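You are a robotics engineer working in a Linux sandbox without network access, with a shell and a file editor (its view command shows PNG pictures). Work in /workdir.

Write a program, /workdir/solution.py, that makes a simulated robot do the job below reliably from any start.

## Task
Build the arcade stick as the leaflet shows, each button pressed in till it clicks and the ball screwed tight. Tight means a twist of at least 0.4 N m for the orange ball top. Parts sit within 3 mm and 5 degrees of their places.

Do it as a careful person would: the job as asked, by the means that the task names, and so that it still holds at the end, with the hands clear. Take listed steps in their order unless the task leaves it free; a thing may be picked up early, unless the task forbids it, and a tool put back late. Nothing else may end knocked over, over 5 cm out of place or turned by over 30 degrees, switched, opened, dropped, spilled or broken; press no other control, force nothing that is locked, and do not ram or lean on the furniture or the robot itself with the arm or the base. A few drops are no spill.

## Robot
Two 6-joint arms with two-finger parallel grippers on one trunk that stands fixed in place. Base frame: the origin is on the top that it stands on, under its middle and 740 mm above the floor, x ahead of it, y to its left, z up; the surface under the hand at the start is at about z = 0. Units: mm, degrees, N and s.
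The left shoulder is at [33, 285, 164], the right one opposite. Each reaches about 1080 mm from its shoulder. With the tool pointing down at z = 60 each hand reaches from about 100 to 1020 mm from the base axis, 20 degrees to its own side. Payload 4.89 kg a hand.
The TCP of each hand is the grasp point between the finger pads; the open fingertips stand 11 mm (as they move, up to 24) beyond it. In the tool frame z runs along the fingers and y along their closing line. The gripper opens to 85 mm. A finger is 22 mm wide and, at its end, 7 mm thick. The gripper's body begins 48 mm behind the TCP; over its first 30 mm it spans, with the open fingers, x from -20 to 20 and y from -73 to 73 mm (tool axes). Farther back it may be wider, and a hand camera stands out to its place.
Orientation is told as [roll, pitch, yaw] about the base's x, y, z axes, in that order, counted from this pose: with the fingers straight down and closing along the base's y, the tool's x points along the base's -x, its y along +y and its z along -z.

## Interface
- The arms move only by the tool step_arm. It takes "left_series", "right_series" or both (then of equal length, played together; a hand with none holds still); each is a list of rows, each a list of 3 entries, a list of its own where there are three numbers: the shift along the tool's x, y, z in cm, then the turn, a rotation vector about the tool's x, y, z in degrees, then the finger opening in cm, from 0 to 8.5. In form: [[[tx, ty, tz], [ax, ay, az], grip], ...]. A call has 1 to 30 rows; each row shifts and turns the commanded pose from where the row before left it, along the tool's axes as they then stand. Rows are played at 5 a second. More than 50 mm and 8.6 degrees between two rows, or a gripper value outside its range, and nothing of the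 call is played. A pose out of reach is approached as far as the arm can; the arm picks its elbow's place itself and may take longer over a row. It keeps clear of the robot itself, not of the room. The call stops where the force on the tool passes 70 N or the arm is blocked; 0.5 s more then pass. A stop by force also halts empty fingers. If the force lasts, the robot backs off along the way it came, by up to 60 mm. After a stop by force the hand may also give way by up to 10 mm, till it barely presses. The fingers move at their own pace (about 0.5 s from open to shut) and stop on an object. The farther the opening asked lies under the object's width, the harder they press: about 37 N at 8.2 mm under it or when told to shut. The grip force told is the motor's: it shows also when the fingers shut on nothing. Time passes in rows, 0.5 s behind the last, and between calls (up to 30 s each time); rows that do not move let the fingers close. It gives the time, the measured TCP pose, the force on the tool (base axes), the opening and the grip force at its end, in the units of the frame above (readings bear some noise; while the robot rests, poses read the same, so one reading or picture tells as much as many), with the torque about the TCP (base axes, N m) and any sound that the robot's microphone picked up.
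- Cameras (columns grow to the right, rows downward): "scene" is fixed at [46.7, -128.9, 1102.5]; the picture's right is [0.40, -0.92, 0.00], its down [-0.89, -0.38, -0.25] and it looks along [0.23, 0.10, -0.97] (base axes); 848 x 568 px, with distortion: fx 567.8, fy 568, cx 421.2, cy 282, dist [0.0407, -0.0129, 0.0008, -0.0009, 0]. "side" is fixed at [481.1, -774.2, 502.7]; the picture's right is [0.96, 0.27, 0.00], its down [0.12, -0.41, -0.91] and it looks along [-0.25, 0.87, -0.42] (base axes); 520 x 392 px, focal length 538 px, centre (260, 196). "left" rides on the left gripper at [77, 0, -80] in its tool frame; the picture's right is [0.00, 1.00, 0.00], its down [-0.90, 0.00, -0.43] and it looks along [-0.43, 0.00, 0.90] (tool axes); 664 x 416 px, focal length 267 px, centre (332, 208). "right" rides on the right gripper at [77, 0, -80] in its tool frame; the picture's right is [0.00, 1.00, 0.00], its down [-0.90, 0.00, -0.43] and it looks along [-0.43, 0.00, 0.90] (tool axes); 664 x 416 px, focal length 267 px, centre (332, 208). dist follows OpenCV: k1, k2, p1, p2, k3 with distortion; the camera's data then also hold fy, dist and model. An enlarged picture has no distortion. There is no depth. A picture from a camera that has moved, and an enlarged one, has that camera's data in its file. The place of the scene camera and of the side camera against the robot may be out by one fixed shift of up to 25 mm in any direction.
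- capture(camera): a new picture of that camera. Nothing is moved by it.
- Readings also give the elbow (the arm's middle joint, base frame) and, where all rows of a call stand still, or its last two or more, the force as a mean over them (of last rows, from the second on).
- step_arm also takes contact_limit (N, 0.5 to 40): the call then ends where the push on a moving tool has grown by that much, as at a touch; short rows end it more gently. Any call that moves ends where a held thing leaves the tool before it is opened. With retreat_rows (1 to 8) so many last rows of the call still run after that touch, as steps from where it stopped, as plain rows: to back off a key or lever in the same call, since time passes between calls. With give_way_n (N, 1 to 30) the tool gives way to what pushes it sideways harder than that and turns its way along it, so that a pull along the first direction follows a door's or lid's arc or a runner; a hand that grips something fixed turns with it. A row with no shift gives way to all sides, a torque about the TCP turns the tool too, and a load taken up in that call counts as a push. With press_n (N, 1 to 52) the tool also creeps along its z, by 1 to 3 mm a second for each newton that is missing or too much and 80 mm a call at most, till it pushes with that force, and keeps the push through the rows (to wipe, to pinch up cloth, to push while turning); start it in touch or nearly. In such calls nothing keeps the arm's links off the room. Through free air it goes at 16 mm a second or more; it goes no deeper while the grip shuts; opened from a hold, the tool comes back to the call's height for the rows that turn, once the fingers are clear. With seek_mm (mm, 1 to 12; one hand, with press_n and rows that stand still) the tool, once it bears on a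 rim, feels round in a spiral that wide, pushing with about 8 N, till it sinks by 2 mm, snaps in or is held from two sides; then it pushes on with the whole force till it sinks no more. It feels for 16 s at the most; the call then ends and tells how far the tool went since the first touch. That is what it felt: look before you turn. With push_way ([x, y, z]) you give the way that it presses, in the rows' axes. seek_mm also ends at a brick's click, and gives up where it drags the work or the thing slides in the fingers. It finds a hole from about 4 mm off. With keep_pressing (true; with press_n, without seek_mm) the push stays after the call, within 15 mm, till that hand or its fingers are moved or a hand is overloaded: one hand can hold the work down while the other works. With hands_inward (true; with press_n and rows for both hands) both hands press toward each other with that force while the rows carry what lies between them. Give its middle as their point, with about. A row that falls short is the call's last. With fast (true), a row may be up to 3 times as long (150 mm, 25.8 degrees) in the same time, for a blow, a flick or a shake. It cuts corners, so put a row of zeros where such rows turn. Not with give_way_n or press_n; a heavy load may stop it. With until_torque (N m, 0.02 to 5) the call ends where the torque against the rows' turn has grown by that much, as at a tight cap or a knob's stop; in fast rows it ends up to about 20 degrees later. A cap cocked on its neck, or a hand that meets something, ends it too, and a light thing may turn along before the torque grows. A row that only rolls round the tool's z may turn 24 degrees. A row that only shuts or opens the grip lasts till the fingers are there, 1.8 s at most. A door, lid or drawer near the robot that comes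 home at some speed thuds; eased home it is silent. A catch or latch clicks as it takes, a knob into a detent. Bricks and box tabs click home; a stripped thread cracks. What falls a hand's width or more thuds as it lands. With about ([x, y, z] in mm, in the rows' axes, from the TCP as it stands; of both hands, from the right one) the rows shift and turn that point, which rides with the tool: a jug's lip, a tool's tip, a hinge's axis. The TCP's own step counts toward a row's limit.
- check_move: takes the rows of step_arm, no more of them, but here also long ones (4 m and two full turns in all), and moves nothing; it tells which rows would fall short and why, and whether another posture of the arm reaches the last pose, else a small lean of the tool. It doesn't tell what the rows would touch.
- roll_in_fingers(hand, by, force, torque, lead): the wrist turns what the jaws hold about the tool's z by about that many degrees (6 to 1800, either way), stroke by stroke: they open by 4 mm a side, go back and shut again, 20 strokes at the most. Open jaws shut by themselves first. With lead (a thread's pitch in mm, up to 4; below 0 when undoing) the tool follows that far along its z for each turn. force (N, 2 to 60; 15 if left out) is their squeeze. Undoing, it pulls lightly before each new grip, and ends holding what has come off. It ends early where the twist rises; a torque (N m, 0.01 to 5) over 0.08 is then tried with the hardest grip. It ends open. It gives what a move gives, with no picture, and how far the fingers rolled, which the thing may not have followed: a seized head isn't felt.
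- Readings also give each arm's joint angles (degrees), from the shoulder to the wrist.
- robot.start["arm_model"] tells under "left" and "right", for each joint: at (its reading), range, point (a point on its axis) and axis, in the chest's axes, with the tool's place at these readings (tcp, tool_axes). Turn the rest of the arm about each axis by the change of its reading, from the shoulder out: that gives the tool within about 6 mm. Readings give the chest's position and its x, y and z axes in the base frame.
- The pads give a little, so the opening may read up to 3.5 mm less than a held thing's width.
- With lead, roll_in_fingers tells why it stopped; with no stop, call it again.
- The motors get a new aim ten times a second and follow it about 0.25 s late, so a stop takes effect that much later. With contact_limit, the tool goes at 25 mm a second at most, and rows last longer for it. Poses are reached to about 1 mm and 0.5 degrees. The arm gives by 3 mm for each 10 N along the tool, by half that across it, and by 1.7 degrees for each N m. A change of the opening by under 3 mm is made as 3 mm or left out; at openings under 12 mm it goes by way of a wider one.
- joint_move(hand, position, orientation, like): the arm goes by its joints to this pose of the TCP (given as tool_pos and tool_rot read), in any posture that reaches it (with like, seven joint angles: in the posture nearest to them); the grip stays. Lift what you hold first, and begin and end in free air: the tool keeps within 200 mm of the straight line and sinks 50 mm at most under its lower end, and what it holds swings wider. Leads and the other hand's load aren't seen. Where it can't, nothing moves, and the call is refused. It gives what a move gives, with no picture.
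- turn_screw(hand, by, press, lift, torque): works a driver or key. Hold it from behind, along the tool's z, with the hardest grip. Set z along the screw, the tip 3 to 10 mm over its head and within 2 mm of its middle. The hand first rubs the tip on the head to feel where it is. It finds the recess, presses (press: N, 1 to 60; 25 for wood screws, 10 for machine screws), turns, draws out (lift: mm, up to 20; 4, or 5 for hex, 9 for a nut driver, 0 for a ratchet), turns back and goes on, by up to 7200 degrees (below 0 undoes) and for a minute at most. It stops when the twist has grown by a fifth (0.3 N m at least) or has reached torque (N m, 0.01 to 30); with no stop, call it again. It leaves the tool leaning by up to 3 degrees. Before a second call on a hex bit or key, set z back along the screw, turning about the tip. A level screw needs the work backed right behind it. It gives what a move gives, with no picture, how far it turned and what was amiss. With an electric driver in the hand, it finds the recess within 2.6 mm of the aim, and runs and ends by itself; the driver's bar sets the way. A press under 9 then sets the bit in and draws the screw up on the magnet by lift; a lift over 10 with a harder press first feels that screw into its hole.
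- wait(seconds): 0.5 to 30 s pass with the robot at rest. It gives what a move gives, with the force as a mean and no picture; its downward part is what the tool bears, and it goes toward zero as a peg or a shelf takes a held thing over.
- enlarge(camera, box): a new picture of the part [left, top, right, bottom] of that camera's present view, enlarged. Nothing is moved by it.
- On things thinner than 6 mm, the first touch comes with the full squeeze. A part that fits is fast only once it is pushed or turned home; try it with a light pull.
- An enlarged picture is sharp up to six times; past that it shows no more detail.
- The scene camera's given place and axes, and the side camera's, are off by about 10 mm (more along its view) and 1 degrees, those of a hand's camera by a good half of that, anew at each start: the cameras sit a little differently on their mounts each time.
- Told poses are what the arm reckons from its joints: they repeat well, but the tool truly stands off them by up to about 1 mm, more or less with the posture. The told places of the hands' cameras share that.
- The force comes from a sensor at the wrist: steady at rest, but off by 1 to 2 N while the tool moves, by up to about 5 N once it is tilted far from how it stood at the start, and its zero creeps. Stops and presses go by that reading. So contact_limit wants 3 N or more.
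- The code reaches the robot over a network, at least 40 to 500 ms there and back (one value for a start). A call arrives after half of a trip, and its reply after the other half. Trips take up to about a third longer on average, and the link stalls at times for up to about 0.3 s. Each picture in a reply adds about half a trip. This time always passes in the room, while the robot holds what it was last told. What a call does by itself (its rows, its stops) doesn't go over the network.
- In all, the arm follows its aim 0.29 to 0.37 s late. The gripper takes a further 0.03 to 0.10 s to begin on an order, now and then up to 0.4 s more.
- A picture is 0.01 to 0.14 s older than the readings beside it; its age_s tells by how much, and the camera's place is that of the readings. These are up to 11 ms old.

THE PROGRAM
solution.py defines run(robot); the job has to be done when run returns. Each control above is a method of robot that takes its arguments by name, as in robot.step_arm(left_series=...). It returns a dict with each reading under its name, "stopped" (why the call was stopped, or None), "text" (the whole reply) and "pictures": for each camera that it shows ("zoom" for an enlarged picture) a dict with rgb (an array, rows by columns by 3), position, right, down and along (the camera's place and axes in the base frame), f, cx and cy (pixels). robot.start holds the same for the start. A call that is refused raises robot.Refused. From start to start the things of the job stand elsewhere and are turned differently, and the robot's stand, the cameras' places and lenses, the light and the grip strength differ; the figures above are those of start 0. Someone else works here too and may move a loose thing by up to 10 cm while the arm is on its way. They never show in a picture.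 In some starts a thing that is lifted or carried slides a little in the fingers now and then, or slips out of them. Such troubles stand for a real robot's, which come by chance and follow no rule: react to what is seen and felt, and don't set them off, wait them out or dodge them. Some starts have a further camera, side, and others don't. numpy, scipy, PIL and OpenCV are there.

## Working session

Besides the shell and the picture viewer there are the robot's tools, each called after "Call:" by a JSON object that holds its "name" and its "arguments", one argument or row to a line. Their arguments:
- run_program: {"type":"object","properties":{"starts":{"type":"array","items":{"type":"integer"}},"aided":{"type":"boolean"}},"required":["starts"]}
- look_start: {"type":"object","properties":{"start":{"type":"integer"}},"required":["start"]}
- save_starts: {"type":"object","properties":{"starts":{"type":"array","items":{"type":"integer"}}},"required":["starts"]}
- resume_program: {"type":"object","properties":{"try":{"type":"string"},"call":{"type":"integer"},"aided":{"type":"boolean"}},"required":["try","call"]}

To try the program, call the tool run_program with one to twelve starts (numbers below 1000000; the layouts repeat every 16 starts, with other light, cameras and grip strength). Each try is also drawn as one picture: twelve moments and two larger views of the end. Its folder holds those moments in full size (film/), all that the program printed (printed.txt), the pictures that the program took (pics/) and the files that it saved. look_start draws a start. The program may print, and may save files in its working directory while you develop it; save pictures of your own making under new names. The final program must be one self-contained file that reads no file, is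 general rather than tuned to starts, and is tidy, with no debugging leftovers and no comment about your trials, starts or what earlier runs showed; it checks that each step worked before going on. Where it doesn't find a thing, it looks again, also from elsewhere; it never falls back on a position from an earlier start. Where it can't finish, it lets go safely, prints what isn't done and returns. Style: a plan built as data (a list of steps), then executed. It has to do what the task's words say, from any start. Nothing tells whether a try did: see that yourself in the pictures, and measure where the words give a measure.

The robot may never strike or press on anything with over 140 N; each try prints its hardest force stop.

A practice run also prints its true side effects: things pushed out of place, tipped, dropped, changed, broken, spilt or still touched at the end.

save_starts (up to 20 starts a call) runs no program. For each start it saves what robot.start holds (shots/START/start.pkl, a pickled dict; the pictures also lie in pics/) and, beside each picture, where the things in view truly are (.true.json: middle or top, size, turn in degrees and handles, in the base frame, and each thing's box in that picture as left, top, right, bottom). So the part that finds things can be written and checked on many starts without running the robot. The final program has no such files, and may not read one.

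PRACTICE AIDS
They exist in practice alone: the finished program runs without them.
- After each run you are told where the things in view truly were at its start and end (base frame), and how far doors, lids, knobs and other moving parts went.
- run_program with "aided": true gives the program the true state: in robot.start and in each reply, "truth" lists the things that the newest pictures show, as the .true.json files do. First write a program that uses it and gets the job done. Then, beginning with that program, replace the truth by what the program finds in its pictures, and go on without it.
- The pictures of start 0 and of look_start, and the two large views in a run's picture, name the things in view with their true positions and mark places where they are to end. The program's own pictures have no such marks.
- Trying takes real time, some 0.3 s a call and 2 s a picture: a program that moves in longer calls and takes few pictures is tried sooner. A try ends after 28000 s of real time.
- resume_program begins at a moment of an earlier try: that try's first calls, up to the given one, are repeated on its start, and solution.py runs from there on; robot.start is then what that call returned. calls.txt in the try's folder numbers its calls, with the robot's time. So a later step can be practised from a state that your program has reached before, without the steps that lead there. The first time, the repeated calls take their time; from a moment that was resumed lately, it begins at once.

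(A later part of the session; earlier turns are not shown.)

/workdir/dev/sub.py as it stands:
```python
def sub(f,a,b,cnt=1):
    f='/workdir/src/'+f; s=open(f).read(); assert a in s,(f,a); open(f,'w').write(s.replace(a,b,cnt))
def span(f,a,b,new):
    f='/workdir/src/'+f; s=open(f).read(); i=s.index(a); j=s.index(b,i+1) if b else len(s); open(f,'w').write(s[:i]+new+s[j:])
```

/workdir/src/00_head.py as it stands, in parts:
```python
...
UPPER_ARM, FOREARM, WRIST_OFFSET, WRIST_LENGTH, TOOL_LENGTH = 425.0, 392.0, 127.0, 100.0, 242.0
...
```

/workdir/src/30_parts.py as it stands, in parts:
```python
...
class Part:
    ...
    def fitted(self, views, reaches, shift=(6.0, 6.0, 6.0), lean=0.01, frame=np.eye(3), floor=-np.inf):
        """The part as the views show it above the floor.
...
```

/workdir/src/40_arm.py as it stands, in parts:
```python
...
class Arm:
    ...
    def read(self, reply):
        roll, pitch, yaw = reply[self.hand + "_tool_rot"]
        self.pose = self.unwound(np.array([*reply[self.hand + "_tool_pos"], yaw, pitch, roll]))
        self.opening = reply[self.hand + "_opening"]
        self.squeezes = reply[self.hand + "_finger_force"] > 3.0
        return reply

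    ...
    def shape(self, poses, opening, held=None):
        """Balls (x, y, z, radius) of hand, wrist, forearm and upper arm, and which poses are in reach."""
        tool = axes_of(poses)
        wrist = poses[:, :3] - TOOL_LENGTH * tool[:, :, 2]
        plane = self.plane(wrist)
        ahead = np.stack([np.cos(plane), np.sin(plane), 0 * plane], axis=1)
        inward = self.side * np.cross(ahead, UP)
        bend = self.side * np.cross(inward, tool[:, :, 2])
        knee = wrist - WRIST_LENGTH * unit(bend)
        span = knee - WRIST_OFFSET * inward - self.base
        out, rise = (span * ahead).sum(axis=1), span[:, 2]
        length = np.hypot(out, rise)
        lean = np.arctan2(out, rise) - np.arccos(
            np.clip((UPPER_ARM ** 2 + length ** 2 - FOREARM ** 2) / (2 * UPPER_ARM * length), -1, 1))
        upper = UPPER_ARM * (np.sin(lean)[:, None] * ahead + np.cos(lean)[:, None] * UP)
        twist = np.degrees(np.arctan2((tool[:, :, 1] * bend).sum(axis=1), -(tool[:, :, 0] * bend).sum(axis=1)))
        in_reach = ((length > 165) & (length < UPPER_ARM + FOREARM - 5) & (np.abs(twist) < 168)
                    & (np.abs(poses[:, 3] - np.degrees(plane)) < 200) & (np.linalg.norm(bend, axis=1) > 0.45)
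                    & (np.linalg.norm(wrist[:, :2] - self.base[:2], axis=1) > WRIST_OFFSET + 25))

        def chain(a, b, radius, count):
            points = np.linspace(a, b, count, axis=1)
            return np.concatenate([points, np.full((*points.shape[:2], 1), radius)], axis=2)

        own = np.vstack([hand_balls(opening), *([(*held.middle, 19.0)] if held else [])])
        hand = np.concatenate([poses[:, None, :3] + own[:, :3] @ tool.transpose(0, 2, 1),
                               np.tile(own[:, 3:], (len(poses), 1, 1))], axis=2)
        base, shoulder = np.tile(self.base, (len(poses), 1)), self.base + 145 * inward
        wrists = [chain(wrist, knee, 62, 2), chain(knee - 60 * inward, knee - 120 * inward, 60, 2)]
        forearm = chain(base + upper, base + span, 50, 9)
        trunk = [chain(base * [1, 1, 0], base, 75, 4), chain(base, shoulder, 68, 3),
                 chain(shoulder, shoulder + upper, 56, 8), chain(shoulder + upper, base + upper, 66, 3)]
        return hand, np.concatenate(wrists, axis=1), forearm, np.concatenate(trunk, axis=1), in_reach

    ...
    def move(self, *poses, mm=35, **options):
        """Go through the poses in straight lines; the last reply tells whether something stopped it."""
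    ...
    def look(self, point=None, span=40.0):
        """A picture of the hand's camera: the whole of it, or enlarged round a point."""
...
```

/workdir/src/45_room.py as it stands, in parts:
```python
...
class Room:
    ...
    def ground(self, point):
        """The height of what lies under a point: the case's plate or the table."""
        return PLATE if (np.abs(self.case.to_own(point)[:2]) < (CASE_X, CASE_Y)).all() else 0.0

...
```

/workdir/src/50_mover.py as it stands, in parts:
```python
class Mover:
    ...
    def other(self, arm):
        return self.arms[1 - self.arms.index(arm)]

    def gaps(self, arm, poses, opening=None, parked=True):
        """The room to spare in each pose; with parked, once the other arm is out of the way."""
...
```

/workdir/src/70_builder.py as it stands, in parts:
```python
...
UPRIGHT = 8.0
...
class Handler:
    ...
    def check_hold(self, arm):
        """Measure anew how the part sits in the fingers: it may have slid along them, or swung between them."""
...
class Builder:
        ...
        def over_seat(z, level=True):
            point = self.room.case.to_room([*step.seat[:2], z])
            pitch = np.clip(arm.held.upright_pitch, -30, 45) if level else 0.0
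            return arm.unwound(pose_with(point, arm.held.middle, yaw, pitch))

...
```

```bash
cd /workdir; cat src/45_room.py src/50_mover.py src/60_scout.py
```

```text
# ---------------------------------------------------------------- the room

class Room:
    """What is known to stand where, and how far a point is from it."""

    def __init__(self, arms):
        self.bases = [arm.base for arm in arms]
        self.fitted = []
        self.case, self.leaflets = None, []
        self.nearest_walls = 680.0, max(base[1] for base in self.bases) + 115
        self.far_wall, self.left_wall = self.nearest_walls
        self.far_wall = max(self.far_wall, *(arm.pose[0] + 70 for arm in arms))

    def furnish(self, case, views):
        self.case = case
        self.far_wall, self.left_wall = np.maximum(spot_table_ends(views), self.nearest_walls)
        self.leaflets = spot_leaflets(views, self.far_wall)

    def distance(self, points):
        x, y, z = np.moveaxis(points, -1, 0)
        gaps = [self.left_wall - y, self.far_wall - x,
                box_distance(points, (-105, -28, 0), (72, 28, 104)),
                rod_distance(points, (0, 0, 0), (0, 0, 20), 56),
                rod_distance(points, (0, 0, 100), (-150, 0, 780), 26),
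                box_distance(points, (-200, -75, 750), (-50, 75, 900))]
        if self.case is None:
            return np.min(gaps + [np.maximum(z - LEAFLET_HEIGHT, 300 - x), z - SHAFT_TOP], axis=0)
        for leaflet in self.leaflets:
            back, side, _ = np.moveaxis(leaflet.to_own(points), -1, 0)
            face = (LEAFLET_LEAN * z - back) / np.hypot(1, LEAFLET_LEAN)
            out = np.stack([np.maximum(face, z - LEAFLET_HEIGHT), np.abs(side) - LEAFLET_WIDTH / 2])
            gaps.append(np.linalg.norm(np.maximum(out, 0), axis=0) + np.minimum(out.max(axis=0), 0))
        own = self.case.to_own(points)
        gaps.append(box_distance(own, (-CASE_X, -CASE_Y, 0), (CASE_X, CASE_Y, PLATE)))
        gaps.append(rod_distance(own, (*LEVER, PLATE), (*LEVER, SHAFT_TOP - 6), 6))
        return np.min(gaps, axis=0)

    def ground(self, point):
        """The height of what lies under a point: the case's plate or the table."""
        return PLATE if (np.abs(self.case.to_own(point)[:2]) < (CASE_X, CASE_Y)).all() else 0.0

    def in_sight(self, eye, point):
        """Whether nothing known stands between the two."""
        ray = np.linspace(eye, point + 20 * unit(eye - point), 40)
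        feet = [rod_distance(ray, base * (1, 1, 0), base, 78) for base in self.bases]
        return min(self.distance(ray).min(), np.min(feet)) > -5

    def fixed_parts(self):
        """The shaft, and the heads of the parts that have been built in."""
        seated = [(SHAFT, (*LEVER, PLATE)), *self.fitted]
        return [Part(kind if kind is SHAFT else kind.head, self.case.to_room(seat)) for kind, seat in seated]

    def is_fitted(self, point):
        """Whether a part has already been built in there."""
        return any(np.linalg.norm(self.case.to_own(point) - seat) < 8 for _, seat in self.fitted)

    def sightings(self, kind, views):
        """Where a loose part of this kind seems to be, each place with a measure of doubt.

        A part that lies on the case would be in the way, so it comes first.
        """
        for view in views:
            eye, axes = view.stance()
            for pixel, area, bare in blobs(view, kind, self.fixed_parts()):
                point = view.onto(pixel, PLATE + 12)
                on_case = bool(self.ground(point))
                point = point if on_case else view.onto(pixel, 18.0)
                odd = abs(np.log(area / view.scale(point) ** 2 * (unit(point - eye) @ axes[:, 2]) / kind.area))
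                away = np.hypot(point[0] - self.case.x, point[1] - self.case.y)
                if (odd < 0.9 and point[0] > -70 and (bare > 0.5 or self.ground(point))
                        and angle_between(eye - point, UP) < 58 and self.in_sight(eye, point)):
                    yield odd + (-0.3 if on_case else 1 - bare + away / 600), point

    def free_spots(self, views, near):
        """Bare places on the table that the views show: first the near ones that a hand can get at from all sides."""
        wood, count = from_above(views, "wood", 0.0)
        bare = ndimage.distance_transform_edt((wood > 0.6) & (count > 0))[::5, ::5] * CELL
        spots = np.column_stack([GRID[::5, ::5][bare > 35], np.zeros((bare > 35).sum())])
        room = np.min([self.distance(spots + 120 * UP)]
                      + [np.linalg.norm((spots - base)[:, :2], axis=1) - 160 for base in self.bases], axis=0)
        cost = np.linalg.norm(spots - near, axis=1) - 5 * np.minimum(bare[bare > 35], 65) - 3 * np.minimum(room, 130)
        return spots[cost.argsort()]


class Mover:
    """Picks poses and routes that keep both arms clear of the room and of each other."""

    MARGIN = 14.0

    def __init__(self, robot):
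        self.arms = [Arm(robot, "right"), Arm(robot, "left")]
        self.active = self.arms[0]
        self.room = Room(self.arms)

    def other(self, arm):
        return self.arms[1 - self.arms.index(arm)]

    def gaps(self, arm, poses, opening=None, parked=True):
        """The room to spare in each pose; with parked, once the other arm is out of the way."""
        hand, wrists, forearm, trunk, in_reach = arm.shape(np.atleast_2d(poses), opening or arm.opening, arm.held)
        moving = np.concatenate([hand, wrists, forearm, trunk[:, 7:]], axis=1)
        centres, radii = moving[..., :3], moving[..., 3]
        centres = centres + 16 * UP * (radii[..., None] < 20)  # fingers are meant to come close to what lies below
        other = self.other(arm)
        fixed = other.shape((other.park if parked else other.pose)[None], other.opening)
        gaps = [(np.minimum(self.room.distance(centres), centres[..., 2]) - radii).min(axis=1),
                ball_gap(moving, np.concatenate(fixed[:4], axis=1)),
                ball_gap(hand, forearm), ball_gap(np.concatenate([hand, wrists[:, :1]], axis=1), trunk)]
        return np.where(in_reach, np.min(gaps, axis=0), -1000.0)

    def routes(self, arm, goal):
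        start = arm.pose
        low = max(start[2], goal[2], CRUISE + 20 * bool(arm.held))
        for z in [low] + [z for z in (170, 220, 330, 420) if z > low]:
            if z < 450:
                yield [at_height(start, z), at_height(goal, z), goal]
        first, last = (at_height(pose, max(pose[2], 160)) for pose in (start, goal))
        yield [first, last, goal]
        hubs = [np.array([x, y, z, (start[3] + goal[3]) / 2, 0, 0]) for x in (250, 350, 450, 550)
                for y in range(-300, 301, 100) for z in (170, 340, 480, 620)]
        for hub in sorted(hubs, key=lambda h: np.linalg.norm(h - first) + np.linalg.norm(h - last)):
            yield [first, hub, last, goal]

    def route(self, arm, goal, then=()):
        """A clear way to the goal, from where the arm can also reach the further poses; or None."""
        here, there = self.gaps(arm, [arm.pose, goal], parked=False)
        if there < -8:
            return None
        for margin in (self.MARGIN, 3.0):
            need = max(min(margin, here - 1, there - 1), -15)
            clear = list(islice((route for route in self.routes(arm, goal) if self.gaps(
                arm, along([arm.pose, *route], 15, 6), parked=False).min() >= need), 4))
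            if clear:
                return next((route for route in clear if arm.can_reach([*route, *then])), None)
        return None

    def take_turn(self, arm):
        """Park the other arm, so that this one has the table to itself."""
        other = self.other(arm)
        if np.linalg.norm(other.pose[:3] - other.park[:3]) > 20 and not self.try_go(other, other.park):
            raise Trouble(f"the {other.hand} arm has no clear way")
        self.active = arm

    def try_go(self, arm, goal, then=()):
        """Go there if there is a clear way."""
        route = self.route(arm, goal, then)
        if route and arm.move(*route)["stopped"]:
            raise Trouble(f"the {arm.hand} arm was stopped on its way")
        return route is not None

    def rise(self, arm, z=CRUISE):
        if arm.pose[2] < z - 2:
            arm.move(at_height(arm.pose, z))


# ---------------------------------------------------------------- looking

# Rounds over the table: which arm (0 is the right one), and its camera's x, y, z, yaw and pitch at each stop.
SURVEYS = (
    (0, ((260, -340, 410, 90, 15), (260, -130, 410, 90, 15), (260, 80, 410, 90, 15), (260, 250, 410, 90, 0))),
    (0, ((230, 250, 380, 0, 10), (230, 50, 380, 0, 10), (230, -150, 380, 0, 10), (380, -330, 440, -90, 10))),
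    (1, ((260, 340, 410, -90, 15), (260, 130, 410, -90, 15), (260, -80, 410, -90, 15), (260, -250, 410, -90, 0))),
)
CASE_REACHES = (36, 28, 20, 16, 12, 8, 4, 2, 1.2, 1.2)


class Scout:
    """Finds and measures things with the hands' cameras."""

    def __init__(self, mover):
        self.mover, self.room = mover, mover.room
        self.rounds = cycle(SURVEYS)
        self.overview, self.recent = [], deque(maxlen=4)
        self.stale, self.lead, self.spent = False, None, []

    def survey(self):
        """Look over the table anew, each time from other places."""
        index, stops = next(self.rounds)
        arm = self.mover.arms[index]
        self.use(arm)
        arm.grip(WIDE_OPEN)
        poses = [arm.unwound(pose_with(stop[:3], arm.camera.place, *stop[3:])) for stop in stops]
        self.overview = [arm.look() for pose in poses if self.mover.try_go(arm, pose)]
        self.recent.clear()
        self.stale = False

    def learn_room(self):
        """Find the case, the walls and the leaflets: roughly at first, then with the camera calibrated."""
        views = []
        for _ in 2 * SURVEYS:
            self.survey()
            views += self.overview
            case = spot_case(views)
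            if case:
                self.room.furnish(case, views)
                if self.calibrate(self.mover.active):
                    self.room.furnish(self.room.case, views)
                    self.overview = views
                    return
                self.mover.rise(self.mover.active, OVER_ALL)
                self.room.furnish(None, views)
        raise Trouble("the case was not found")

    def circle_case(self, arm, heights):
        """Views of the case with the hand turned three ways over its middle, at each height."""
        case, views = self.room.case, []
        yaws = sorted(arm.side * np.array([-100, -20, 60]), key=lambda yaw: abs(yaw - arm.pose[3]))
        yaws = sorted(yaws, reverse=yaws[0] > np.mean(yaws))
        for z in heights:
            views += [arm.look() for yaw in yaws if self.mover.try_go(arm, np.array([case.x, case.y, z, yaw, 0, 0]))]
            yaws.reverse()
        return views

    def calibrate(self, arm):
        """Learn from the case's outline how the camera sits on its mount."""
        views = self.circle_case(arm, (260, 145))
        if len(views) >= 3:
            case, _ = fit_case(views, self.room.case, CASE_REACHES, arm.camera)
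            if arm.camera.calibrated:
                self.room.case = case
        return arm.camera.calibrated

    def use(self, arm):
        """Give this arm the table, with its camera ready."""
        self.mover.take_turn(arm)
        if self.room.case and not arm.camera.calibrated and not self.calibrate(arm):
            self.refind_case(arm)
            raise Trouble(f"the {arm.hand} camera could not be set by the case")

    def refind_case(self, arm):
        views = self.circle_case(arm, (300,))
        case = spot_case(views)
        if case is None:
            raise Trouble("the case was lost from sight")
        self.room.case = fit_case(views, case, CASE_REACHES)[0]

    def measure_case(self, arm, views=None):
        """Take the case's place anew, from these views or from where the hand is."""
        case, fit = fit_case(views or [arm.look()], self.room.case, (6, 3, 1.5, 1.2))
        if fit < 0.65:
            self.refind_case(arm)
            raise Trouble("the case was not where it had been")
        self.room.case = case

    def measure_hole(self, arm, seat, radius):
        """Set the case's place finely by the hole under the hand."""
        case = self.room.case
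        middle = case.to_room([*seat[:2], PLATE])
        off, fit = fit_hole(arm.look(middle, 22), middle, radius)
        if fit > 0.75 and np.hypot(*off) < 2.5:
            self.room.case = replace(case, x=case.x + off[0], y=case.y + off[1])

    def outlooks(self, point, slant=28.0, distance=225.0, apart=70.0):
        """Bring a camera to one side of the point after another, and yield its arm at each."""
        yaws = []
        for arm in (self.mover.active, self.mover.other(self.mover.active)):
            stops = []
            for further, yaw in product((1.0, 1.3, 1.7), range(-180, 180, 15)):
                way = np.cos(np.radians(slant)) * UP - np.sin(np.radians(slant)) * heading(yaw)
                eye = point + further * distance * way
                pose = arm.unwound(pose_with(eye, arm.camera.place, yaw, 28 - slant))
                if self.mover.gaps(arm, pose, WIDE_OPEN)[0] > Mover.MARGIN and self.room.in_sight(eye, point):
                    stops.append((further, pose))
            if not stops or not yaws and arm is self.mover.active and np.ptp([pose[3] for _, pose in stops]) < apart:
                continue
            self.use(arm)
            while stops:
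                stops.sort(key=lambda stop: 400 * stop[0] + abs(stop[1][3] - arm.pose[3]))
                pose = stops.pop(0)[1]
                if all(abs(wrap(pose[3] - yaw)) >= apart for yaw in yaws) and self.mover.try_go(arm, pose):
                    yaws.append(pose[3])
                    if arm.opening < WIDE_OPEN - 5:
                        arm.grip(WIDE_OPEN)
                    yield arm

    def inspect(self, kind, place):
        """The loose part of this kind at about that place, seen from two sides; or None."""
        rays, views = [], []
        for arm in islice(self.outlooks(place), 2):
            wide = arm.look()
            self.recent.append(wide)
            seen = sorted((wide.onto(pixel, place[2]) for pixel, _, _ in blobs(wide, kind, self.room.fixed_parts())),
                          key=lambda point: np.linalg.norm(point - place))
            if seen and np.linalg.norm(seen[0] - place) < 35:
                place = seen[0]
                rays.append((wide.stance()[0], place))
            views.append(arm.look(place))
        if not rays or len(views) < 2:
            return None
        part = recognise(kind, crossing(rays) if len(rays) == 2 else place, views, self.room.ground(place))
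        if part.fit < 0.65 or not part.has_colour(views) or self.room.is_fitted(part.middle):
            return None
        return self.find_flat(part, views) if kind is BALL else part

    def find_flat(self, ball, views):
        """The ball with its axis, which only its flat side and the bore in it give away."""
        for slant, count in ((8, 1), (55, 4)):
            views = views + [arm.look(ball.middle, 28) for arm in
                             islice(self.outlooks(ball.middle, slant, distance=190, apart=75), count)]
        ball = ball.fitted(views, (1.5, 1))
        return orient_ball(ball, views, self.room.ground(ball.middle)).fitted(views, (1.5, 1))

    def find(self, kind):
        """A loose part of this kind: first where it was last put, then wherever one seems to be."""
        for turn in range(12):
            if self.stale or turn % 3 == 0 and turn:
                self.survey()
            places = [(doubt + 0.6 * sum(other is kind and np.hypot(*(point - spent)[:2]) < 25
                                         for other, spent in self.spent), point)
                      for doubt, point in self.room.sightings(kind, [*self.overview, *self.recent])]
            if self.lead is not None:
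                places, self.lead = [(0, self.lead)], None
            if not places:
                self.stale = True
                continue
            place = min(places, key=lambda item: item[0])[1]
            part = self.inspect(kind, place)
            if part:
                return part
            self.spent.append((kind, place))
        raise Trouble(f"no {kind.name} was found")

    def at_seat(self, step):
        """The step's part as it sits in or over its seat, in the case's frame; or None."""
        kind, seat = step.kind.head, self.room.case.to_room(step.seat)
        wides, views = [], []
        for arm in islice(self.outlooks(seat), 2):
            wides.append(arm.look())
            views.append(arm.look(seat + 8 * UP))
        self.recent.extend(wides)
        self.measure_case(self.mover.active, wides)
        case = self.room.case
        part = best_of(Part(kind, case.to_room(step.seat) + rise * UP).fitted(views, (4, 2, 1, 1), lean=step.lean)
                       for rise in np.arange(0, step.guided - step.seat[2] + 6, 5))
        own = replace(part, middle=case.to_own(part.middle))
        there = part.fit > 0.55 and part.has_colour(views) and np.hypot(*(own.middle - step.seat)[:2]) < 4
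        return own if there else None
```

```bash
cd /workdir; cat src/70_builder.py src/80_plan.py
```

```text
# ---------------------------------------------------------------- handling

PITCHES = range(-40, 66, 5)
UPRIGHT = 8.0


@dataclass
class Grasp:
    """A way to take a part: the pose, and by how much the hand must pitch afterwards to stand it upright."""
    arm: Arm
    yaw: float
    pitch: float
    turn: float

    def pose(self, part, ground):
        """The pose at which to shut the fingers, and whether they have to go right down to the ground."""
        kind = part.kind
        pose = pose_with(part.middle + kind.hold * part.axis, (0, 0, tip_reach(kind.width) - kind.depth),
                         self.yaw, self.pitch)
        short = ground + 1.5 - tip_height(pose, kind.width)
        return self.arm.unwound(raised(pose, max(short, 0))), short > 0 and part.middle[2] - ground < 10

    def is_like(self, other):
        return self.arm is other.arm and abs(wrap(self.yaw - other.yaw)) < 20 and abs(self.pitch - other.pitch) < 12


def clutter(balls, part, views, ground):
    """The share of these balls (x, y, z, radius) that every view shows against something else than the ground."""
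    points = np.vstack([balls[:, :3] + (balls[:, 3:] + 3) * heading(yaw) for yaw in range(0, 360, 60)])
    free = np.zeros(len(points), bool)
    for view in views:
        bare = view.mask("plate" if ground else "wood") | part.shadow(view)
        free |= view.sample(bare, view.project(points)) > 0.5
    return 1 - free.mean()


class Handler:
    """Takes parts up, keeps an eye on them in the fingers, and puts them down."""

    def __init__(self, mover, scout):
        self.mover, self.scout, self.room = mover, scout, mover.room
        self.failed = []

    def grasps(self, part):
        """The ways to take a part, the best first."""
        kind, tilt, ground = part.kind, part.tilt, self.room.ground(part.middle)
        if tilt < UPRIGHT:
            tilt, ways = 0.0, [(yaw, pitch, 0.0) for yaw in range(-180, 180, 15) for pitch in (0, 15, 30, 45, -20)]
        else:
            toward = np.degrees(np.arctan2(part.axis[1], part.axis[0]))
            sides = [(toward, -tilt), (toward + 180, tilt)]
            if tilt > 160:
                sides = [(yaw, turn) for yaw in range(-180, 180, 30) for turn in (-180, 180)]
            ways = [(yaw, pitch, turn) for yaw, turn in sides for pitch in PITCHES]
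            ways += [(yaw, pitch, 0.0) for yaw in range(-180, 180, 15) for pitch in (0, 30)]
        ranked = []
        for arm, way in product(self.mover.arms, ways):
            grasp = Grasp(arm, *way)
            grasp.turn = np.clip(grasp.turn, PITCHES[0] - grasp.pitch, PITCHES[-1] - grasp.pitch)
            pose, _ = grasp.pose(part, ground)
            start = backed(pose, 35)
            gap = self.mover.gaps(arm, [pose, start, raised(start, 40), raised(pose, 40),
                                        at_height(pose, CRUISE + 20)], kind.width + 14).min()
            if gap > -6:
                fingers = arm.shape(pose[None], kind.width + 14)[0][0, :12]
                askew = abs(grasp.pitch + grasp.turn)
                ranked.append((3 * min(gap, 8) + 0.3 * min(gap, 25) + 6 * (arm is self.mover.active) - 3 * arm.side
                               - (tilt - abs(grasp.turn)) - 0.3 * abs(grasp.pitch) - abs(wrap(grasp.yaw)) / 60
                               - 25 * (askew > kind.askew) - 0.6 * min(askew, kind.askew)
                               - 40 * clutter(fingers, part, list(self.scout.recent)[-2:], ground)
                               - 8 * sum(np.linalg.norm(pose - other) < 30 for other in self.failed), grasp))
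        return [grasp for _, grasp in sorted(ranked, key=lambda item: -item[0])]

    def approach(self, part):
        """Bring a hand just short of the part, and give the grasp that it is set for."""
        barred = []
        for grasp in self.grasps(part):
            if len(barred) > 24 or any(grasp.is_like(other) for other in barred):
                continue
            arm = grasp.arm
            self.scout.use(arm)
            pose, _ = grasp.pose(part, self.room.ground(part.middle))
            start = backed(pose, 35)
            if abs(arm.asked_opening - part.kind.width - 14) > 1:
                arm.grip(part.kind.width + 14)
            if self.mover.try_go(arm, at_height(start, max(start[2], CRUISE)), then=[start, pose]):
                self.failed.append(pose)
                if arm.move(start, contact_limit=8)["stopped"]:
                    raise Trouble(f"something stands over the {part.kind.name}")
                return grasp
            barred.append(grasp)
        self.scout.spent.append((part.kind, part.middle))
        raise Trouble(f"the {part.kind.name} is out of reach")

    def pick(self, part):
        """Take the part and lift it; gives the grasp."""
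        kind, ground = part.kind, self.room.ground(part.middle)
        grasp = self.approach(part)
        arm = grasp.arm
        shape = kind.head if ground and part.bottom < ground - 5 else kind
        seen = replace(part, kind=shape).fitted([arm.look(part.middle)], (5, 3, 1.5, 1), shift=(6, 6, 0.01))
        if seen.fit < 0.55:
            raise Trouble(f"the {kind.name} is no longer where it was")
        part = replace(seen, kind=kind)
        pose, low = grasp.pose(part, ground)
        arm.move(backed(pose, 25))
        touched = arm.move(raised(pose, -5 * low), mm=8, contact_limit=5)["stopped"]
        if touched and np.linalg.norm(arm.pose[:3] - pose[:3]) > 7:
            raise Trouble(f"the fingers met something beside the {kind.name}")
        if touched:
            arm.move(raised(arm.pose, tip_reach(kind.width) - tip_reach(arm.opening) + 0.3))
        arm.grip(kind.width - kind.squeeze)
        if kind.uneven and part.tilt < UPRIGHT and not ground:
            self.settle(grasp, part)
        held = part.to_tool(arm.pose)
        held.middle[1] = 0
        if not arm.squeezes or ground and arm.move(raised(arm.pose, 12), mm=4, contact_limit=4)["stopped"]:
            arm.grip(kind.width + 14)
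            raise Trouble(f"the {kind.name} did not come with the fingers")
        arm.held = held
        self.failed.pop()
        self.scout.spent.append((kind, part.middle))
        self.mover.rise(arm, CRUISE + 20)
        return grasp

    def settle(self, grasp, part):
        """Grip anew further round the part until the pads span its full width; off that, it may twist out of them."""
        arm, kind = grasp.arm, part.kind

        def further(turn):
            return replace(grasp, yaw=grasp.yaw + turn).pose(part, 0.0)[0]

        way = max((1, -1), key=lambda sign: self.mover.gaps(arm, [further(20 * sign), further(40 * sign)]).min())
        for slack in np.arange(0.25, 0.6, 0.05):
            width = arm.opening + PAD_GIVE
            pose = further(way * np.degrees(np.arccos(np.clip(width / kind.width, 0.92, 1))))
            if width > kind.width - slack or not arm.squeezes or self.mover.gaps(arm, pose)[0] < -6:
                return
            arm.grip(kind.width + 6)
            arm.move(pose, contact_limit=5)
            grasp.yaw = pose[3]
            arm.grip(kind.width - kind.squeeze)

    def check_hold(self, arm):
        """Measure anew how the part sits in the fingers: it may have slid along them, or swung between them."""
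        kind, tool = arm.held.kind, axes_of(arm.pose)
        if not arm.squeezes:
            arm.held, self.scout.stale = None, True
            raise Trouble(f"the {kind.name} slipped out of the fingers")
        views = [arm.look(arm.held.to_room(arm.pose).middle, 34)]
        part = arm.held.to_room(arm.pose)
        floor = self.room.ground(part.middle) + 1
        seen = best_of(replace(part, middle=part.middle + slide * tool[:, 2]).fitted(
            views, (3, 1.5, 1), shift=(0.05, 1.5, 4), frame=tool, floor=floor) for slide in (0, 5, 10, -5))
        swings = (0,) if seen.fit > 0.8 or kind is BALL else (0, -15, 15, -30, 30)
        free = best_of(replace(seen, axis=turned(swing * tool[:, 1]) @ seen.axis).fitted(
            views, (4, 2, 1, 1), shift=(2, 2, 4), lean=0.01 if kind is BALL else 6, frame=tool, floor=floor)
            for swing in swings)
        seen = free if free.fit > max(seen.fit + 0.15, 0.85) else seen
        if seen.fit > 0.5:
            arm.held = seen.to_tool(arm.pose)

    def put_down(self, arm, pitch):
        """Set the part on a bare place, with the hand at this pitch."""
        kind, scout, taken = arm.held.kind, self.scout, []
        for spot in self.room.free_spots([*scout.overview, *scout.recent], arm.pose[:3])[:200]:
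            if any(np.linalg.norm(spot - other) < 40 for other in taken):
                continue
            for yaw in sorted(range(-180, 180, 30), key=lambda yaw: abs(wrap(yaw - arm.pose[3]))):
                pose = arm.unwound(pose_with(spot, arm.held.middle, yaw, pitch))
                pose = raised(pose, -min(arm.held.to_room(pose).bottom, tip_height(pose, kind.width)))
                above = at_height(pose, CRUISE + 20)
                if (self.mover.gaps(arm, [raised(pose, 12), backed(pose, 35), above], kind.width + 14).min() > 12
                        and self.mover.try_go(arm, above, then=[pose])):
                    self.check_hold(arm)
                    if arm.move(raised(pose, 15), mm=10, contact_limit=5)["stopped"]:
                        self.mover.rise(arm, CRUISE + 20)
                        taken.append(spot)
                        break
                    arm.move(raised(pose, -8), mm=5, contact_limit=3)
                    scout.lead = arm.held.to_room(arm.pose).middle
                    self.let_go(arm, kind.width + 14)
                    arm.move(backed(arm.pose, 35), mm=15)
                    self.mover.rise(arm)
                    return
        raise Trouble(f"there is no bare place for the {kind.name}")

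    @staticmethod
    def let_go(arm, opening):
        arm.grip(opening)
        arm.held = None

    def fetch(self, kind):
        """Get a part of this kind into a hand, upright along the fingers; gives that arm."""
        for _ in range(6):
            grasp = self.pick(self.scout.find(kind))
            if grasp.arm.held.tilt > 180 - kind.askew - 1:
                return grasp.arm
            self.put_down(grasp.arm, grasp.pitch + grasp.turn)
        raise Trouble(f"the {kind.name} could not be stood upright")


# ---------------------------------------------------------------- building

@dataclass(frozen=True)
class Step:
    """One part to build in. Heights are those of its middle.

    It meets its hole or the shaft at mouth, cannot go astray below guided, and ends at seat (in the case's frame).
    hole is the radius of the plate's hole there, as long as that can be seen. At narrows the way gets tight for a
    part that can't bear a push.
    """
    kind: Kind
    seat: tuple
    mouth: float
    guided: float
    hole: float = 0.0
    narrows: float = 0.0
    fastening: str = ""
    lean: float = 0.01

    def is_home(self, part, proud=2.0):
        return (part is not None and np.linalg.norm(part.middle - self.seat) < 2.4 and part.tilt < 5
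                and part.middle[2] < self.seat[2] + proud)


class Builder:
    """Carries out the steps of the plan."""

    ATTEMPTS = 8
    TIGHT, NIP = 0.55, 0.7  # N m: what must be felt, and what is added if the fingers can hold it

    def __init__(self, robot):
        self.robot = robot
        self.mover = Mover(robot)
        self.room = self.mover.room
        self.scout = Scout(self.mover)
        self.handler = Handler(self.mover, self.scout)

    def prepare(self):
        for arm in self.mover.arms:
            self.mover.rise(arm, OVER_ALL)
        self.scout.learn_room()

    def hover(self, arm, seat, in_tool, z):
        """Bring a point of the tool over the seat, fingers down; gives the hand's yaw."""
        case = self.room.case
        poses = [at_height(arm.unwound(pose_with(case.to_room(seat), in_tool, case.yaw + turn)), z)
                 for turn in sorted(range(-180, 180, 30), key=abs)]
        for pose in poses:
            low = at_height(pose, seat[2] + 30)
            if self.mover.gaps(arm, pose)[0] > Mover.MARGIN and self.mover.try_go(arm, pose, then=[low]):
                return pose[3]
        raise Trouble("the hand cannot get over the case")

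    def insert(self, arm, step):
        """Set the held part into its hole or over the shaft."""
        kind = step.kind

        def over_seat(z, level=True):
            point = self.room.case.to_room([*step.seat[:2], z])
            pitch = np.clip(arm.held.upright_pitch, -30, 45) if level else 0.0
            return arm.unwound(pose_with(point, arm.held.middle, yaw, pitch))

        def is_in():
            middle = self.room.case.to_own(arm.held.to_room(arm.pose).middle)
            return step.seat[2] - 2 < middle[2] < step.guided and np.hypot(*(middle - step.seat)[:2]) < 4.5

        yaw = self.hover(arm, step.seat, arm.held.middle, CRUISE + 20)
        self.handler.check_hold(arm)
        self.scout.measure_case(arm)
        for _ in range(2):
            arm.move(over_seat(step.mouth + 12, level=False))
            self.handler.check_hold(arm)
            if arm.held.tilt < 180 - kind.askew - 3:
                break
            self.scout.measure_case(arm)
            if step.hole:
                self.scout.measure_hole(arm, step.seat, step.hole)
            arm.move(over_seat(step.mouth + 10), over_seat(step.mouth + 3))
            if step.narrows:
                arm.move(over_seat(step.narrows + 3), mm=5, contact_limit=4)
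                arm.move(*circling(over_seat(step.narrows + 2.5), depth=5.5), contact_limit=12)
            end = over_seat(step.seat[2] + 1)
            end = raised(end, max(PLATE + 4 - tip_height(end, kind.width), 0))
            caught = arm.move(end, mm=5, contact_limit=4)["stopped"] and arm.pose[2] > end[2] + 2
            if caught and not step.narrows and not (kind is BALL and is_in()):
                arm.hold_still(3, press_n=5, seek_mm=2.5)
                if kind is BALL:
                    self.handler.check_hold(arm)
                elif is_in() and arm.pose[2] > end[2] + 2:
                    arm.move(at_height(arm.pose, end[2]), mm=5, contact_limit=4)
            if is_in():
                return
            self.mover.rise(arm, over_seat(step.mouth + 12)[2])
        self.mover.rise(arm, CRUISE + 20)
        if kind is not WASHER:  # lying flat, it could not be taken up again
            self.handler.put_down(arm, np.clip(arm.held.upright_pitch, PITCHES[0], PITCHES[-1]))
        raise Trouble(f"the {kind.name} did not go in")

    def press(self, arm, step, _):
        """Push the button home with the shut fingers; tells whether it clicked."""
        seat = self.room.case.to_room(step.seat)
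        home = seat[2] + step.kind.extent(UP, UP) + tip_reach(0)
        if np.hypot(*(arm.pose[:2] - seat[:2])) > 8:
            self.hover(arm, step.seat, np.zeros(3), CRUISE)
        above = np.array([*seat[:2], home + 20, arm.pose[3], 0, 0])
        arm.move(at_height(arm.pose, above[2]), above)
        arm.grip(0)
        for force in (20, 32):
            text = arm.move(at_height(above, home - 0.45 * force), mm=5, contact_limit=force)["text"]
            text += arm.move(above)["text"]
            if "snap" in text or "click" in text:
                return True
        return False

    def screw(self, arm, step, seen):
        """Screw the ball down; tells whether it came tight."""
        if seen:
            arm.grip(step.kind.width + 14)
            yaw = self.hover(arm, step.seat, np.zeros(3), CRUISE + 30)
            ball = self.room.case.to_room([*step.seat[:2], seen.middle[2]])
            pose = arm.unwound(pose_with(ball, (0, 0, tip_reach(step.kind.width) - step.kind.depth), yaw))
            if arm.move(pose, mm=8, contact_limit=5)["stopped"]:
                raise Trouble("the fingers did not get round the ball")
        arm.held = None
        stop = next(filter(None, (arm.roll(1080, self.TIGHT) for _ in range(4))), "")
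        if "rose to the torque" not in stop:
            return False
        for _ in range(2):
            arm.roll(30, self.NIP)
        return True

    def attempt(self, step, again):
        """One go at a step. A part that an earlier go has left in its seat is only made fast."""
        arm = self.mover.active
        seen = self.scout.at_seat(step) if again and not arm.held else None
        if not (seen and step.fastening or step.is_home(seen)):
            arm, seen = arm if arm.held else self.handler.fetch(step.kind), None
            self.insert(arm, step)
            if step.fastening != "screw":
                self.handler.let_go(arm, step.kind.width + 7)
        arm = self.mover.active
        fast = getattr(self, step.fastening)(arm, step, seen) if step.fastening else True
        self.mover.rise(arm, CRUISE + 30)
        if not step.is_home(self.scout.at_seat(step), 2.0 if fast else 0.7):
            raise Trouble(f"the {step.kind.name} is not home")
        if not fast and step.fastening == "screw":
            raise Trouble("the ball is not tight")

    def build(self, step):
        """Do one step, trying again as long as that may help."""
        for attempt in range(self.ATTEMPTS):
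            try:
                self.attempt(step, attempt > 0)
            except (Trouble, self.robot.Refused) as trouble:
                print(f"{step.kind.name}: {trouble}")
                self.mover.rise(self.mover.active, CRUISE + 20)
            else:
                self.room.fitted.append((step.kind, step.seat))
                return
        raise Trouble(f"gave up on the {step.kind.name}")

    def withdraw(self):
        """Let go of whatever is held, and lift the hands clear."""
        arm = self.mover.active
        if arm.held:
            try:
                self.handler.put_down(arm, 0)
            except (Trouble, self.robot.Refused):
                arm.move(at_height(arm.pose, 20), mm=10, contact_limit=3)
                self.handler.let_go(arm, WIDE_OPEN)
        self.mover.rise(arm, 250)


# ---------------------------------------------------------------- the plan

def button_step(kind, hole):
    return Step(kind, (*hole, 45.0), mouth=67.0, guided=63.0, hole=HOLES[hole], fastening="press")


PLAN = [
    *(button_step(kind, hole) for kind, hole in zip((RED, RED, YELLOW, YELLOW, BLUE, BLUE, WHITE), HOLES)),
    Step(SLEEVE, (*LEVER, 67.0), mouth=106.0, guided=88.0, hole=LEVER_HOLE),
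    Step(WASHER, (*LEVER, 53.0), mouth=92.0, guided=86.0, hole=LEVER_HOLE, narrows=83.0, lean=3.0),
    Step(BALL, (*LEVER, 97.0), mouth=106.5, guided=103.5, fastening="screw"),
]


def run(robot):
    builder, to_do = Builder(robot), list(PLAN)
    try:
        builder.prepare()
        while to_do:
            builder.build(to_do[0])
            to_do.pop(0)
    except (Trouble, robot.Refused) as trouble:
        print(f"Stopped: {trouble}. Not done: {', '.join(step.kind.name for step in to_do)}.")
    else:
        print("The arcade stick is built.")
    builder.withdraw()
```

```bash
cd /workdir; cat dev/sub.py; cat dev/exp_drop.py; cat dev/spy.py; cat lg.sh st.sh sum.sh
```

```text
def sub(f,a,b,cnt=1):
    f='/workdir/src/'+f; s=open(f).read(); assert a in s,(f,a); open(f,'w').write(s.replace(a,b,cnt))
def span(f,a,b,new):
    f='/workdir/src/'+f; s=open(f).read(); i=s.index(a); j=s.index(b,i+1) if b else len(s); open(f,'w').write(s[:i]+new+s[j:])

# forced drops in mid carry
_hover=Builder.hover; DROP={}
def hover(s,arm,seat,in_tool,z):
    key=tuple(seat)
    if arm.held and DROP.get(key) is not None:
        f=DROP.pop(key); case=s.room.case
        goal=at_height(arm.unwound(pose_with(case.to_room(seat),in_tool,case.yaw)),z); route=s.mover.route(arm,goal)
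        if route:
            P=along([arm.pose,*route],35,8); n=int(round(f*len(P))); rows=arm.rows(P[:n+2],arm.asked_opening)[:28]
            for r in rows[n:]: r[2]=(arm.held.kind.width+8)/10
            if n>=len(P): rows.append([[0,0,0],[0,0,0],(arm.held.kind.width+8)/10])
            arm.play(rows); arm.hold_still(); log('SAY DROP',arm.held.kind.name,'%.2f'%f)
    return _hover(s,arm,seat,in_tool,z)
Builder.hover=hover
_plain=_run
def _run(robot):
    rng=np.random.default_rng(int(abs(robot.start['right_tool_pos'][0]*10+robot.start['left_tool_pos'][1]*1000)))
    for i in [*rng.choice(7,2,replace=False),7,9]: DROP[tuple(PLAN[i].seat)]=rng.uniform(0.1,1.0)
    _plain(robot)


# ======================= dev harness
import builtins, json, pickle, time, traceback, functools
np.set_printoptions(precision=1,suppress=True,linewidth=200)
def log(*a):
    with open('log.txt','a') as f: builtins.print(*a,file=f)
def print(*a): log('SAY',*a); builtins.print(*a)
STACK=[]
class Spy:
    def __init__(s,r):
        s.r=r; s.start=r.start; s.Refused=r.Refused; s.n=0; s.last=dict(r.start); s.seen=r.start.get('truth')
    def __getattr__(s,name):
        def f(**kw):
            r=getattr(s.r,name)(**kw); s.n+=1
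            if r.get('truth'): s.seen=r['truth']
            h='left' if ('left_series' in kw or kw.get('hand')=='left' or kw.get('camera')=='left') else 'right'
            if r.get('time_s') is not None:
                s.last=r
                extra=[l[:300] for l in r['text'].split('\n') if not l.startswith(('left_','right_','chest','time_s','stops so far','head','left joints','right joints'))]
                extra=['LIMIT' if 'changed by as much' in l else l for l in extra]
                ser=kw.get(h+'_series')
                log(' ',s.n,h[0],name[:4],len(ser) if ser else '',*[f'{k}={v}' for k,v in kw.items() if 'series' not in k and k!='hand'],'t',r['time_s'],r[h+'_tool_pos'],r[h+'_tool_rot'],'F',r[h+'_wrist_force'],'Tz',r[h+'_wrist_torque'][2],'op',r[h+'_opening'],r[h+'_finger_force'],*extra)
            elif name=='check_move' and 'fall short' in r['text']: log(' ',s.n,r['text'][:260])
            elif r.get('pictures'):
                P=dict(list(r['pictures'].values())[0]); P['rgb']=cv2.imencode('.png',P['rgb'])[1]; tag=(STACK[-1] if STACK else '')+('Z' if name=='enlarge' else 'W')+' '+CUR[0]
                cam=[a.camera for a in B[0].mover.arms if a.hand==h][0]
                pickle.dump(dict(P=P,tag=tag,hand=h,kw=kw,truth=r.get('truth'),pos=s.last[h+'_tool_pos'],rot=s.last[h+'_tool_rot'],opening=s.last[h+'_opening'],cam=dict(vars(cam))),open(f'p{s.n:04d}.pkl','wb'))
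                log(' ',s.n,'pic',h[0],tag)
            return r
        return f
CUR=['']; B=[None]
def show(x):
    if isinstance(x,Part): return f'<{x.kind.name} {x.middle} ax{np.round(x.axis*100).astype(int)} fit{x.fit:.2f}>'
    if isinstance(x,Kind): return x.name
    if isinstance(x,Step): return f'{x.kind.name}{x.seat}'
    if isinstance(x,Arm): return x.hand
    if isinstance(x,Grasp): return f'<{x.arm.hand} yaw{x.yaw:.0f} p{x.pitch} turn{x.turn:.0f}>'
    if isinstance(x,Placed): return f'<{x.x:.1f} {x.y:.1f} {x.yaw:.2f}>'
    if isinstance(x,float): return f'{x:.2f}'
    if isinstance(x,(list,tuple)): return ' '.join(show(y) for y in x if not isinstance(y,(View,Camera)))
    return str(x)
def traced(f,name,method,extra=None):
    def g(*a,**k):
        if method: STACK.append(name)
        if name=='build': CUR[0]=a[1].kind.name; log('STEP',show(a[1]))
        try: r=f(*a,**k)
        finally:
            if method: STACK.pop()
        log('#',name,show(a[1:]) if method else '','->',show(r),show(extra(*a)) if extra else ''); return r
    return g
for c,ns in ((Scout,'survey learn_room calibrate refind_case measure_case measure_hole inspect find_flat at_seat'),(Handler,'approach pick check_hold put_down'),(Builder,'build insert press screw')):
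    for n in ns.split():
        ex={'check_hold':lambda s,a:a.held,'pick':lambda s,p:s.mover.active.held,'calibrate':lambda s,a:a.camera.mount,'learn_room':lambda s:[s.room.leaflets,s.room.far_wall,s.room.left_wall]}.get(n)
        setattr(c,n,traced(getattr(c,n),n,True,ex))
fit_hole=traced(fit_hole,"fit_hole",False); fit_case=traced(fit_case,'fit_case',False); recognise=traced(recognise,'recognise',False)
_init=Builder.__init__
def _i(s,r): B[0]=s; _init(s,r)
Builder.__init__=_i
_run=run
def run(robot):
    try: _run(Spy(robot))
    except Exception: log(traceback.format_exc()); builtins.print('EXC')
# lg.sh RUN [grep-pattern] : traced results only
grep -E "${2:-^(#|SAY|STEP|Trace|  File|[A-Za-z]*Error)}" /workdir/runs/$1/log.txt | grep -vE "fit_case|measure_case|recognise" | sed -E 's/^# ([a-z_]+) .*-> (None )?/\1 /' | cut -c1-${3:-150}
# st.sh RUN STEPNAME [n] : compact call log of one step
awk -v s="STEP $2" 'index($0,"STEP")==1{f=(index($0,s)==1)} f' /workdir/runs/$1/log.txt | grep -vE " pic |fit_case|measure_case|recognise" | grep -E "${4:-^#|SAY|contact|seek|press_n|roll|heard}" | sed -E 's/^# ([a-z_]+) .*-> (None )?/\1 /; s/ t [0-9.]+//; s/ Tz [-0-9.]+//; s/the (right|left) tool went since the first touch/went/; s/stopped in row . \((right|left) hand\)//; s/; the commanded.*//; s/contact_limit/cl/; s/, /,/g' | cut -c1-190 | head -${3:-40}
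# short summary of traced runs
for d in /workdir/runs/$1*; do echo "== $(basename $d) snaps $(grep -c snap $d/log.txt) seeks $(grep -c seek_mm $d/log.txt) calls $(grep '^  ' $d/log.txt | tail -1 | awk '{print $1}')"; grep -E "^(SAY|Trace|[A-Za-z]*Error)" $d/log.txt | cut -c1-170; done
```

```bash
cd /workdir; ls runs | tail -8; grep -n "no clear way" runs/035_start34/log.txt | head -3; n=$(grep -n "no clear way" runs/035_start34/log.txt | head -1 | cut -d: -f1); sed -n "$((n-22)),$((n+3))p" runs/035_start34/log.txt | cut -c1-230
```

```text
034_start110
034_start111
035_start108
035_start32
035_start33
035_start34
035_start35
035_start41
700:SAY sleeve: the left arm has no clear way
702:SAY sleeve: the left arm has no clear way
703:SAY sleeve: the left arm has no clear way
  599 r step 12 t 711.4 [348.5, 126.6, 135.9] [0.1, 0.1, -29.7] F [-0.6, 0.2, 0.4] Tz -0.01 op 84.8 0.0
  600 pic r inspectW sleeve
  601 pic r inspectZ sleeve
# recognise  -> <sleeve [390.5  95.9  19.8] ax[  -4 -100    8] fit0.24> 
# inspect sleeve [373.1 112.4  18. ] -> None 
  603 r step 20 t 717.2 [118.9, -117.7, 691.4] [-0.3, -0.2, 10.0] F [-0.7, 0.0, 0.2] Tz -0.01 op 84.8 0.0
  604 l step 1 t 718.2 [117.9, 120.9, 689.5] [-0.2, -0.1, -9.8] F [-0.3, -0.5, 0.3] Tz 0.0 op 85.3 0.2
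  606 l step 17 t 722.7 [260.3, 76.9, 313.0] [0.2, 15.1, -89.9] F [0.2, -0.8, 0.2] Tz 0.02 op 85.3 0.0
  607 pic l surveyW sleeve
  609 l step 9 t 725.8 [259.6, -133.9, 313.5] [-0.3, 15.0, -90.0] F [-0.3, -0.6, 0.0] Tz -0.01 op 85.3 0.1
  610 pic l surveyW sleeve
  612 l step 8 t 728.6 [259.5, -326.7, 330.8] [0.1, 0.0, -89.8] F [-0.2, -0.5, 0.1] Tz 0.0 op 85.3 0.1
  613 pic l surveyW sleeve
# survey  -> None 
  615 l step 8 t 731.5 [301.3, -422.9, 137.5] [0.0, 0.2, -90.3] F [-0.4, -0.2, 0.4] Tz 0.01 op 85.3 0.0
  616 pic l inspectW sleeve
  617 pic l inspectZ sleeve
  619 l step 12 t 737.1 [274.1, -444.2, 137.1] [-0.2, -0.2, -15.0] F [0.3, -0.5, 0.3] Tz -0.01 op 85.3 0.0
  620 pic l inspectW sleeve
  621 pic l inspectZ sleeve
# recognise  -> <sleeve [ 305.3 -447.2    9.2] ax[  0 100   1] fit0.44> 
# inspect sleeve [ 301.7 -451.3   18. ] -> None 
SAY sleeve: the left arm has no clear way
  622 l step 1 t 742.4 [274.0, -443.5, 154.7] [-0.2, -0.2, -15.0] F [-0.4, -0.6, 0.0] Tz 0.0 op 85.3 0.1
SAY sleeve: the left arm has no clear way
SAY sleeve: the left arm has no clear way
```

```bash
cd /workdir; cat > /tmp/e.py <<'EOF'
exec(open('dev/sub.py').read())
# reach with slack
sub('40_arm.py','''wrist, forearm and upper arm, and which poses are in reach."""''','''wrist, forearm and upper arm, and how well each pose is in reach."""''')
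span('40_arm.py','        in_reach = ((length','\n        def chain','''        slack = np.min([length - 160, (UPPER_ARM + FOREARM - 5 - length) / 4, 173 - np.abs(twist),
                        205 - np.abs(poses[:, 3] - np.degrees(plane)), 100 * np.linalg.norm(bend, axis=1) - 40,
                        np.linalg.norm(wrist[:, :2] - self.base[:2], axis=1) - WRIST_OFFSET - 20], axis=0)
''')
sub('40_arm.py','np.concatenate(trunk, axis=1), in_reach','np.concatenate(trunk, axis=1), slack')
sub('50_mover.py','''    def gaps(self, arm, poses, opening=None, parked=True):
        """The room to spare in each pose; with parked, once the other arm is out of the way."""
        hand, wrists, forearm, trunk, in_reach =''','''    def gaps(self, arm, poses, opening=None, passing=False):
        """The room to spare in each pose: to work in, with the other arm parked, or to pass through now."""
        hand, wrists, forearm, trunk, slack =''')
sub('50_mover.py','(other.park if parked else other.pose)','(other.pose if passing else other.park)')
sub('50_mover.py','np.where(in_reach, ','np.where(slack > (0 if passing else 5), ')
sub('50_mover.py','parked=False','passing=True',5)
# on-case sightings
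sub('45_room.py','''        """Where a loose part of this kind seems to be, each place with a measure of doubt.

        A part that lies on the case would be in the way, so it comes first.
        """''','''        """Where a loose part of this kind seems to be, each place with a measure of doubt.

        A part that has been dropped on the case would be in the way, so it comes first.
        """''')
sub('45_room.py','(bare > 0.5 or self.ground(point))','(bare > 0.5 or on_case)')
sub('45_room.py','(-0.3 if on_case else 1 - bare + away / 600)','(-0.3 if on_case and kind in self.dropped else 1 - bare + away / 600)')
sub('45_room.py','        self.fitted = []\n','        self.fitted, self.dropped = [], set()\n')
sub('70_builder.py','''            arm.held, self.scout.stale = None, True
''','''            arm.held, self.scout.stale = None, True
            self.room.dropped.add(kind)
''')
sub('70_builder.py','''            arm.move(over_seat(step.mouth + 12, level=False))
            self.handler.check_hold(arm)
            if arm.held.tilt < 180 - kind.askew - 3:
''','''            self.scout.stale |= bool(blocked := arm.move(over_seat(step.mouth + 12, level=False), contact_limit=8)["stopped"])
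            self.handler.check_hold(arm)
            if blocked or arm.held.tilt < 180 - kind.askew - 3:
''')
sub('70_builder.py','''            self.scout.stale |= bool(blocked := arm.move(over_seat(step.mouth + 12, level=False), contact_limit=8)["stopped"])
''','''            blocked = arm.move(over_seat(step.mouth + 12, level=False), contact_limit=8)["stopped"]
''')
sub('70_builder.py','''        shape = kind.head if ground and part.bottom < ground - 5 else kind
        seen = replace(part, kind=shape).fitted([arm.look(part.middle)], (5, 3, 1.5, 1), shift=(6, 6, 0.01))
''','''        shape = kind.head if ground and part.bottom < ground - 5 and part.tilt < UPRIGHT else kind
        seen = replace(part, kind=shape).fitted([arm.look(part.middle)], (5, 3, 1.5, 1),
                                                shift=(6, 6, 2 if ground else 0.01), floor=ground - 2)
''')
EOF
python3 /tmp/e.py; grep -n "in_reach\|parked" src/*.py dev/spy.py; ./build.sh dev/spy.py dev/exp_drop.py
```

```text
src/50_mover.py:15:        """The room to spare in each pose: to work in, with the other arm parked, or to pass through now."""
```

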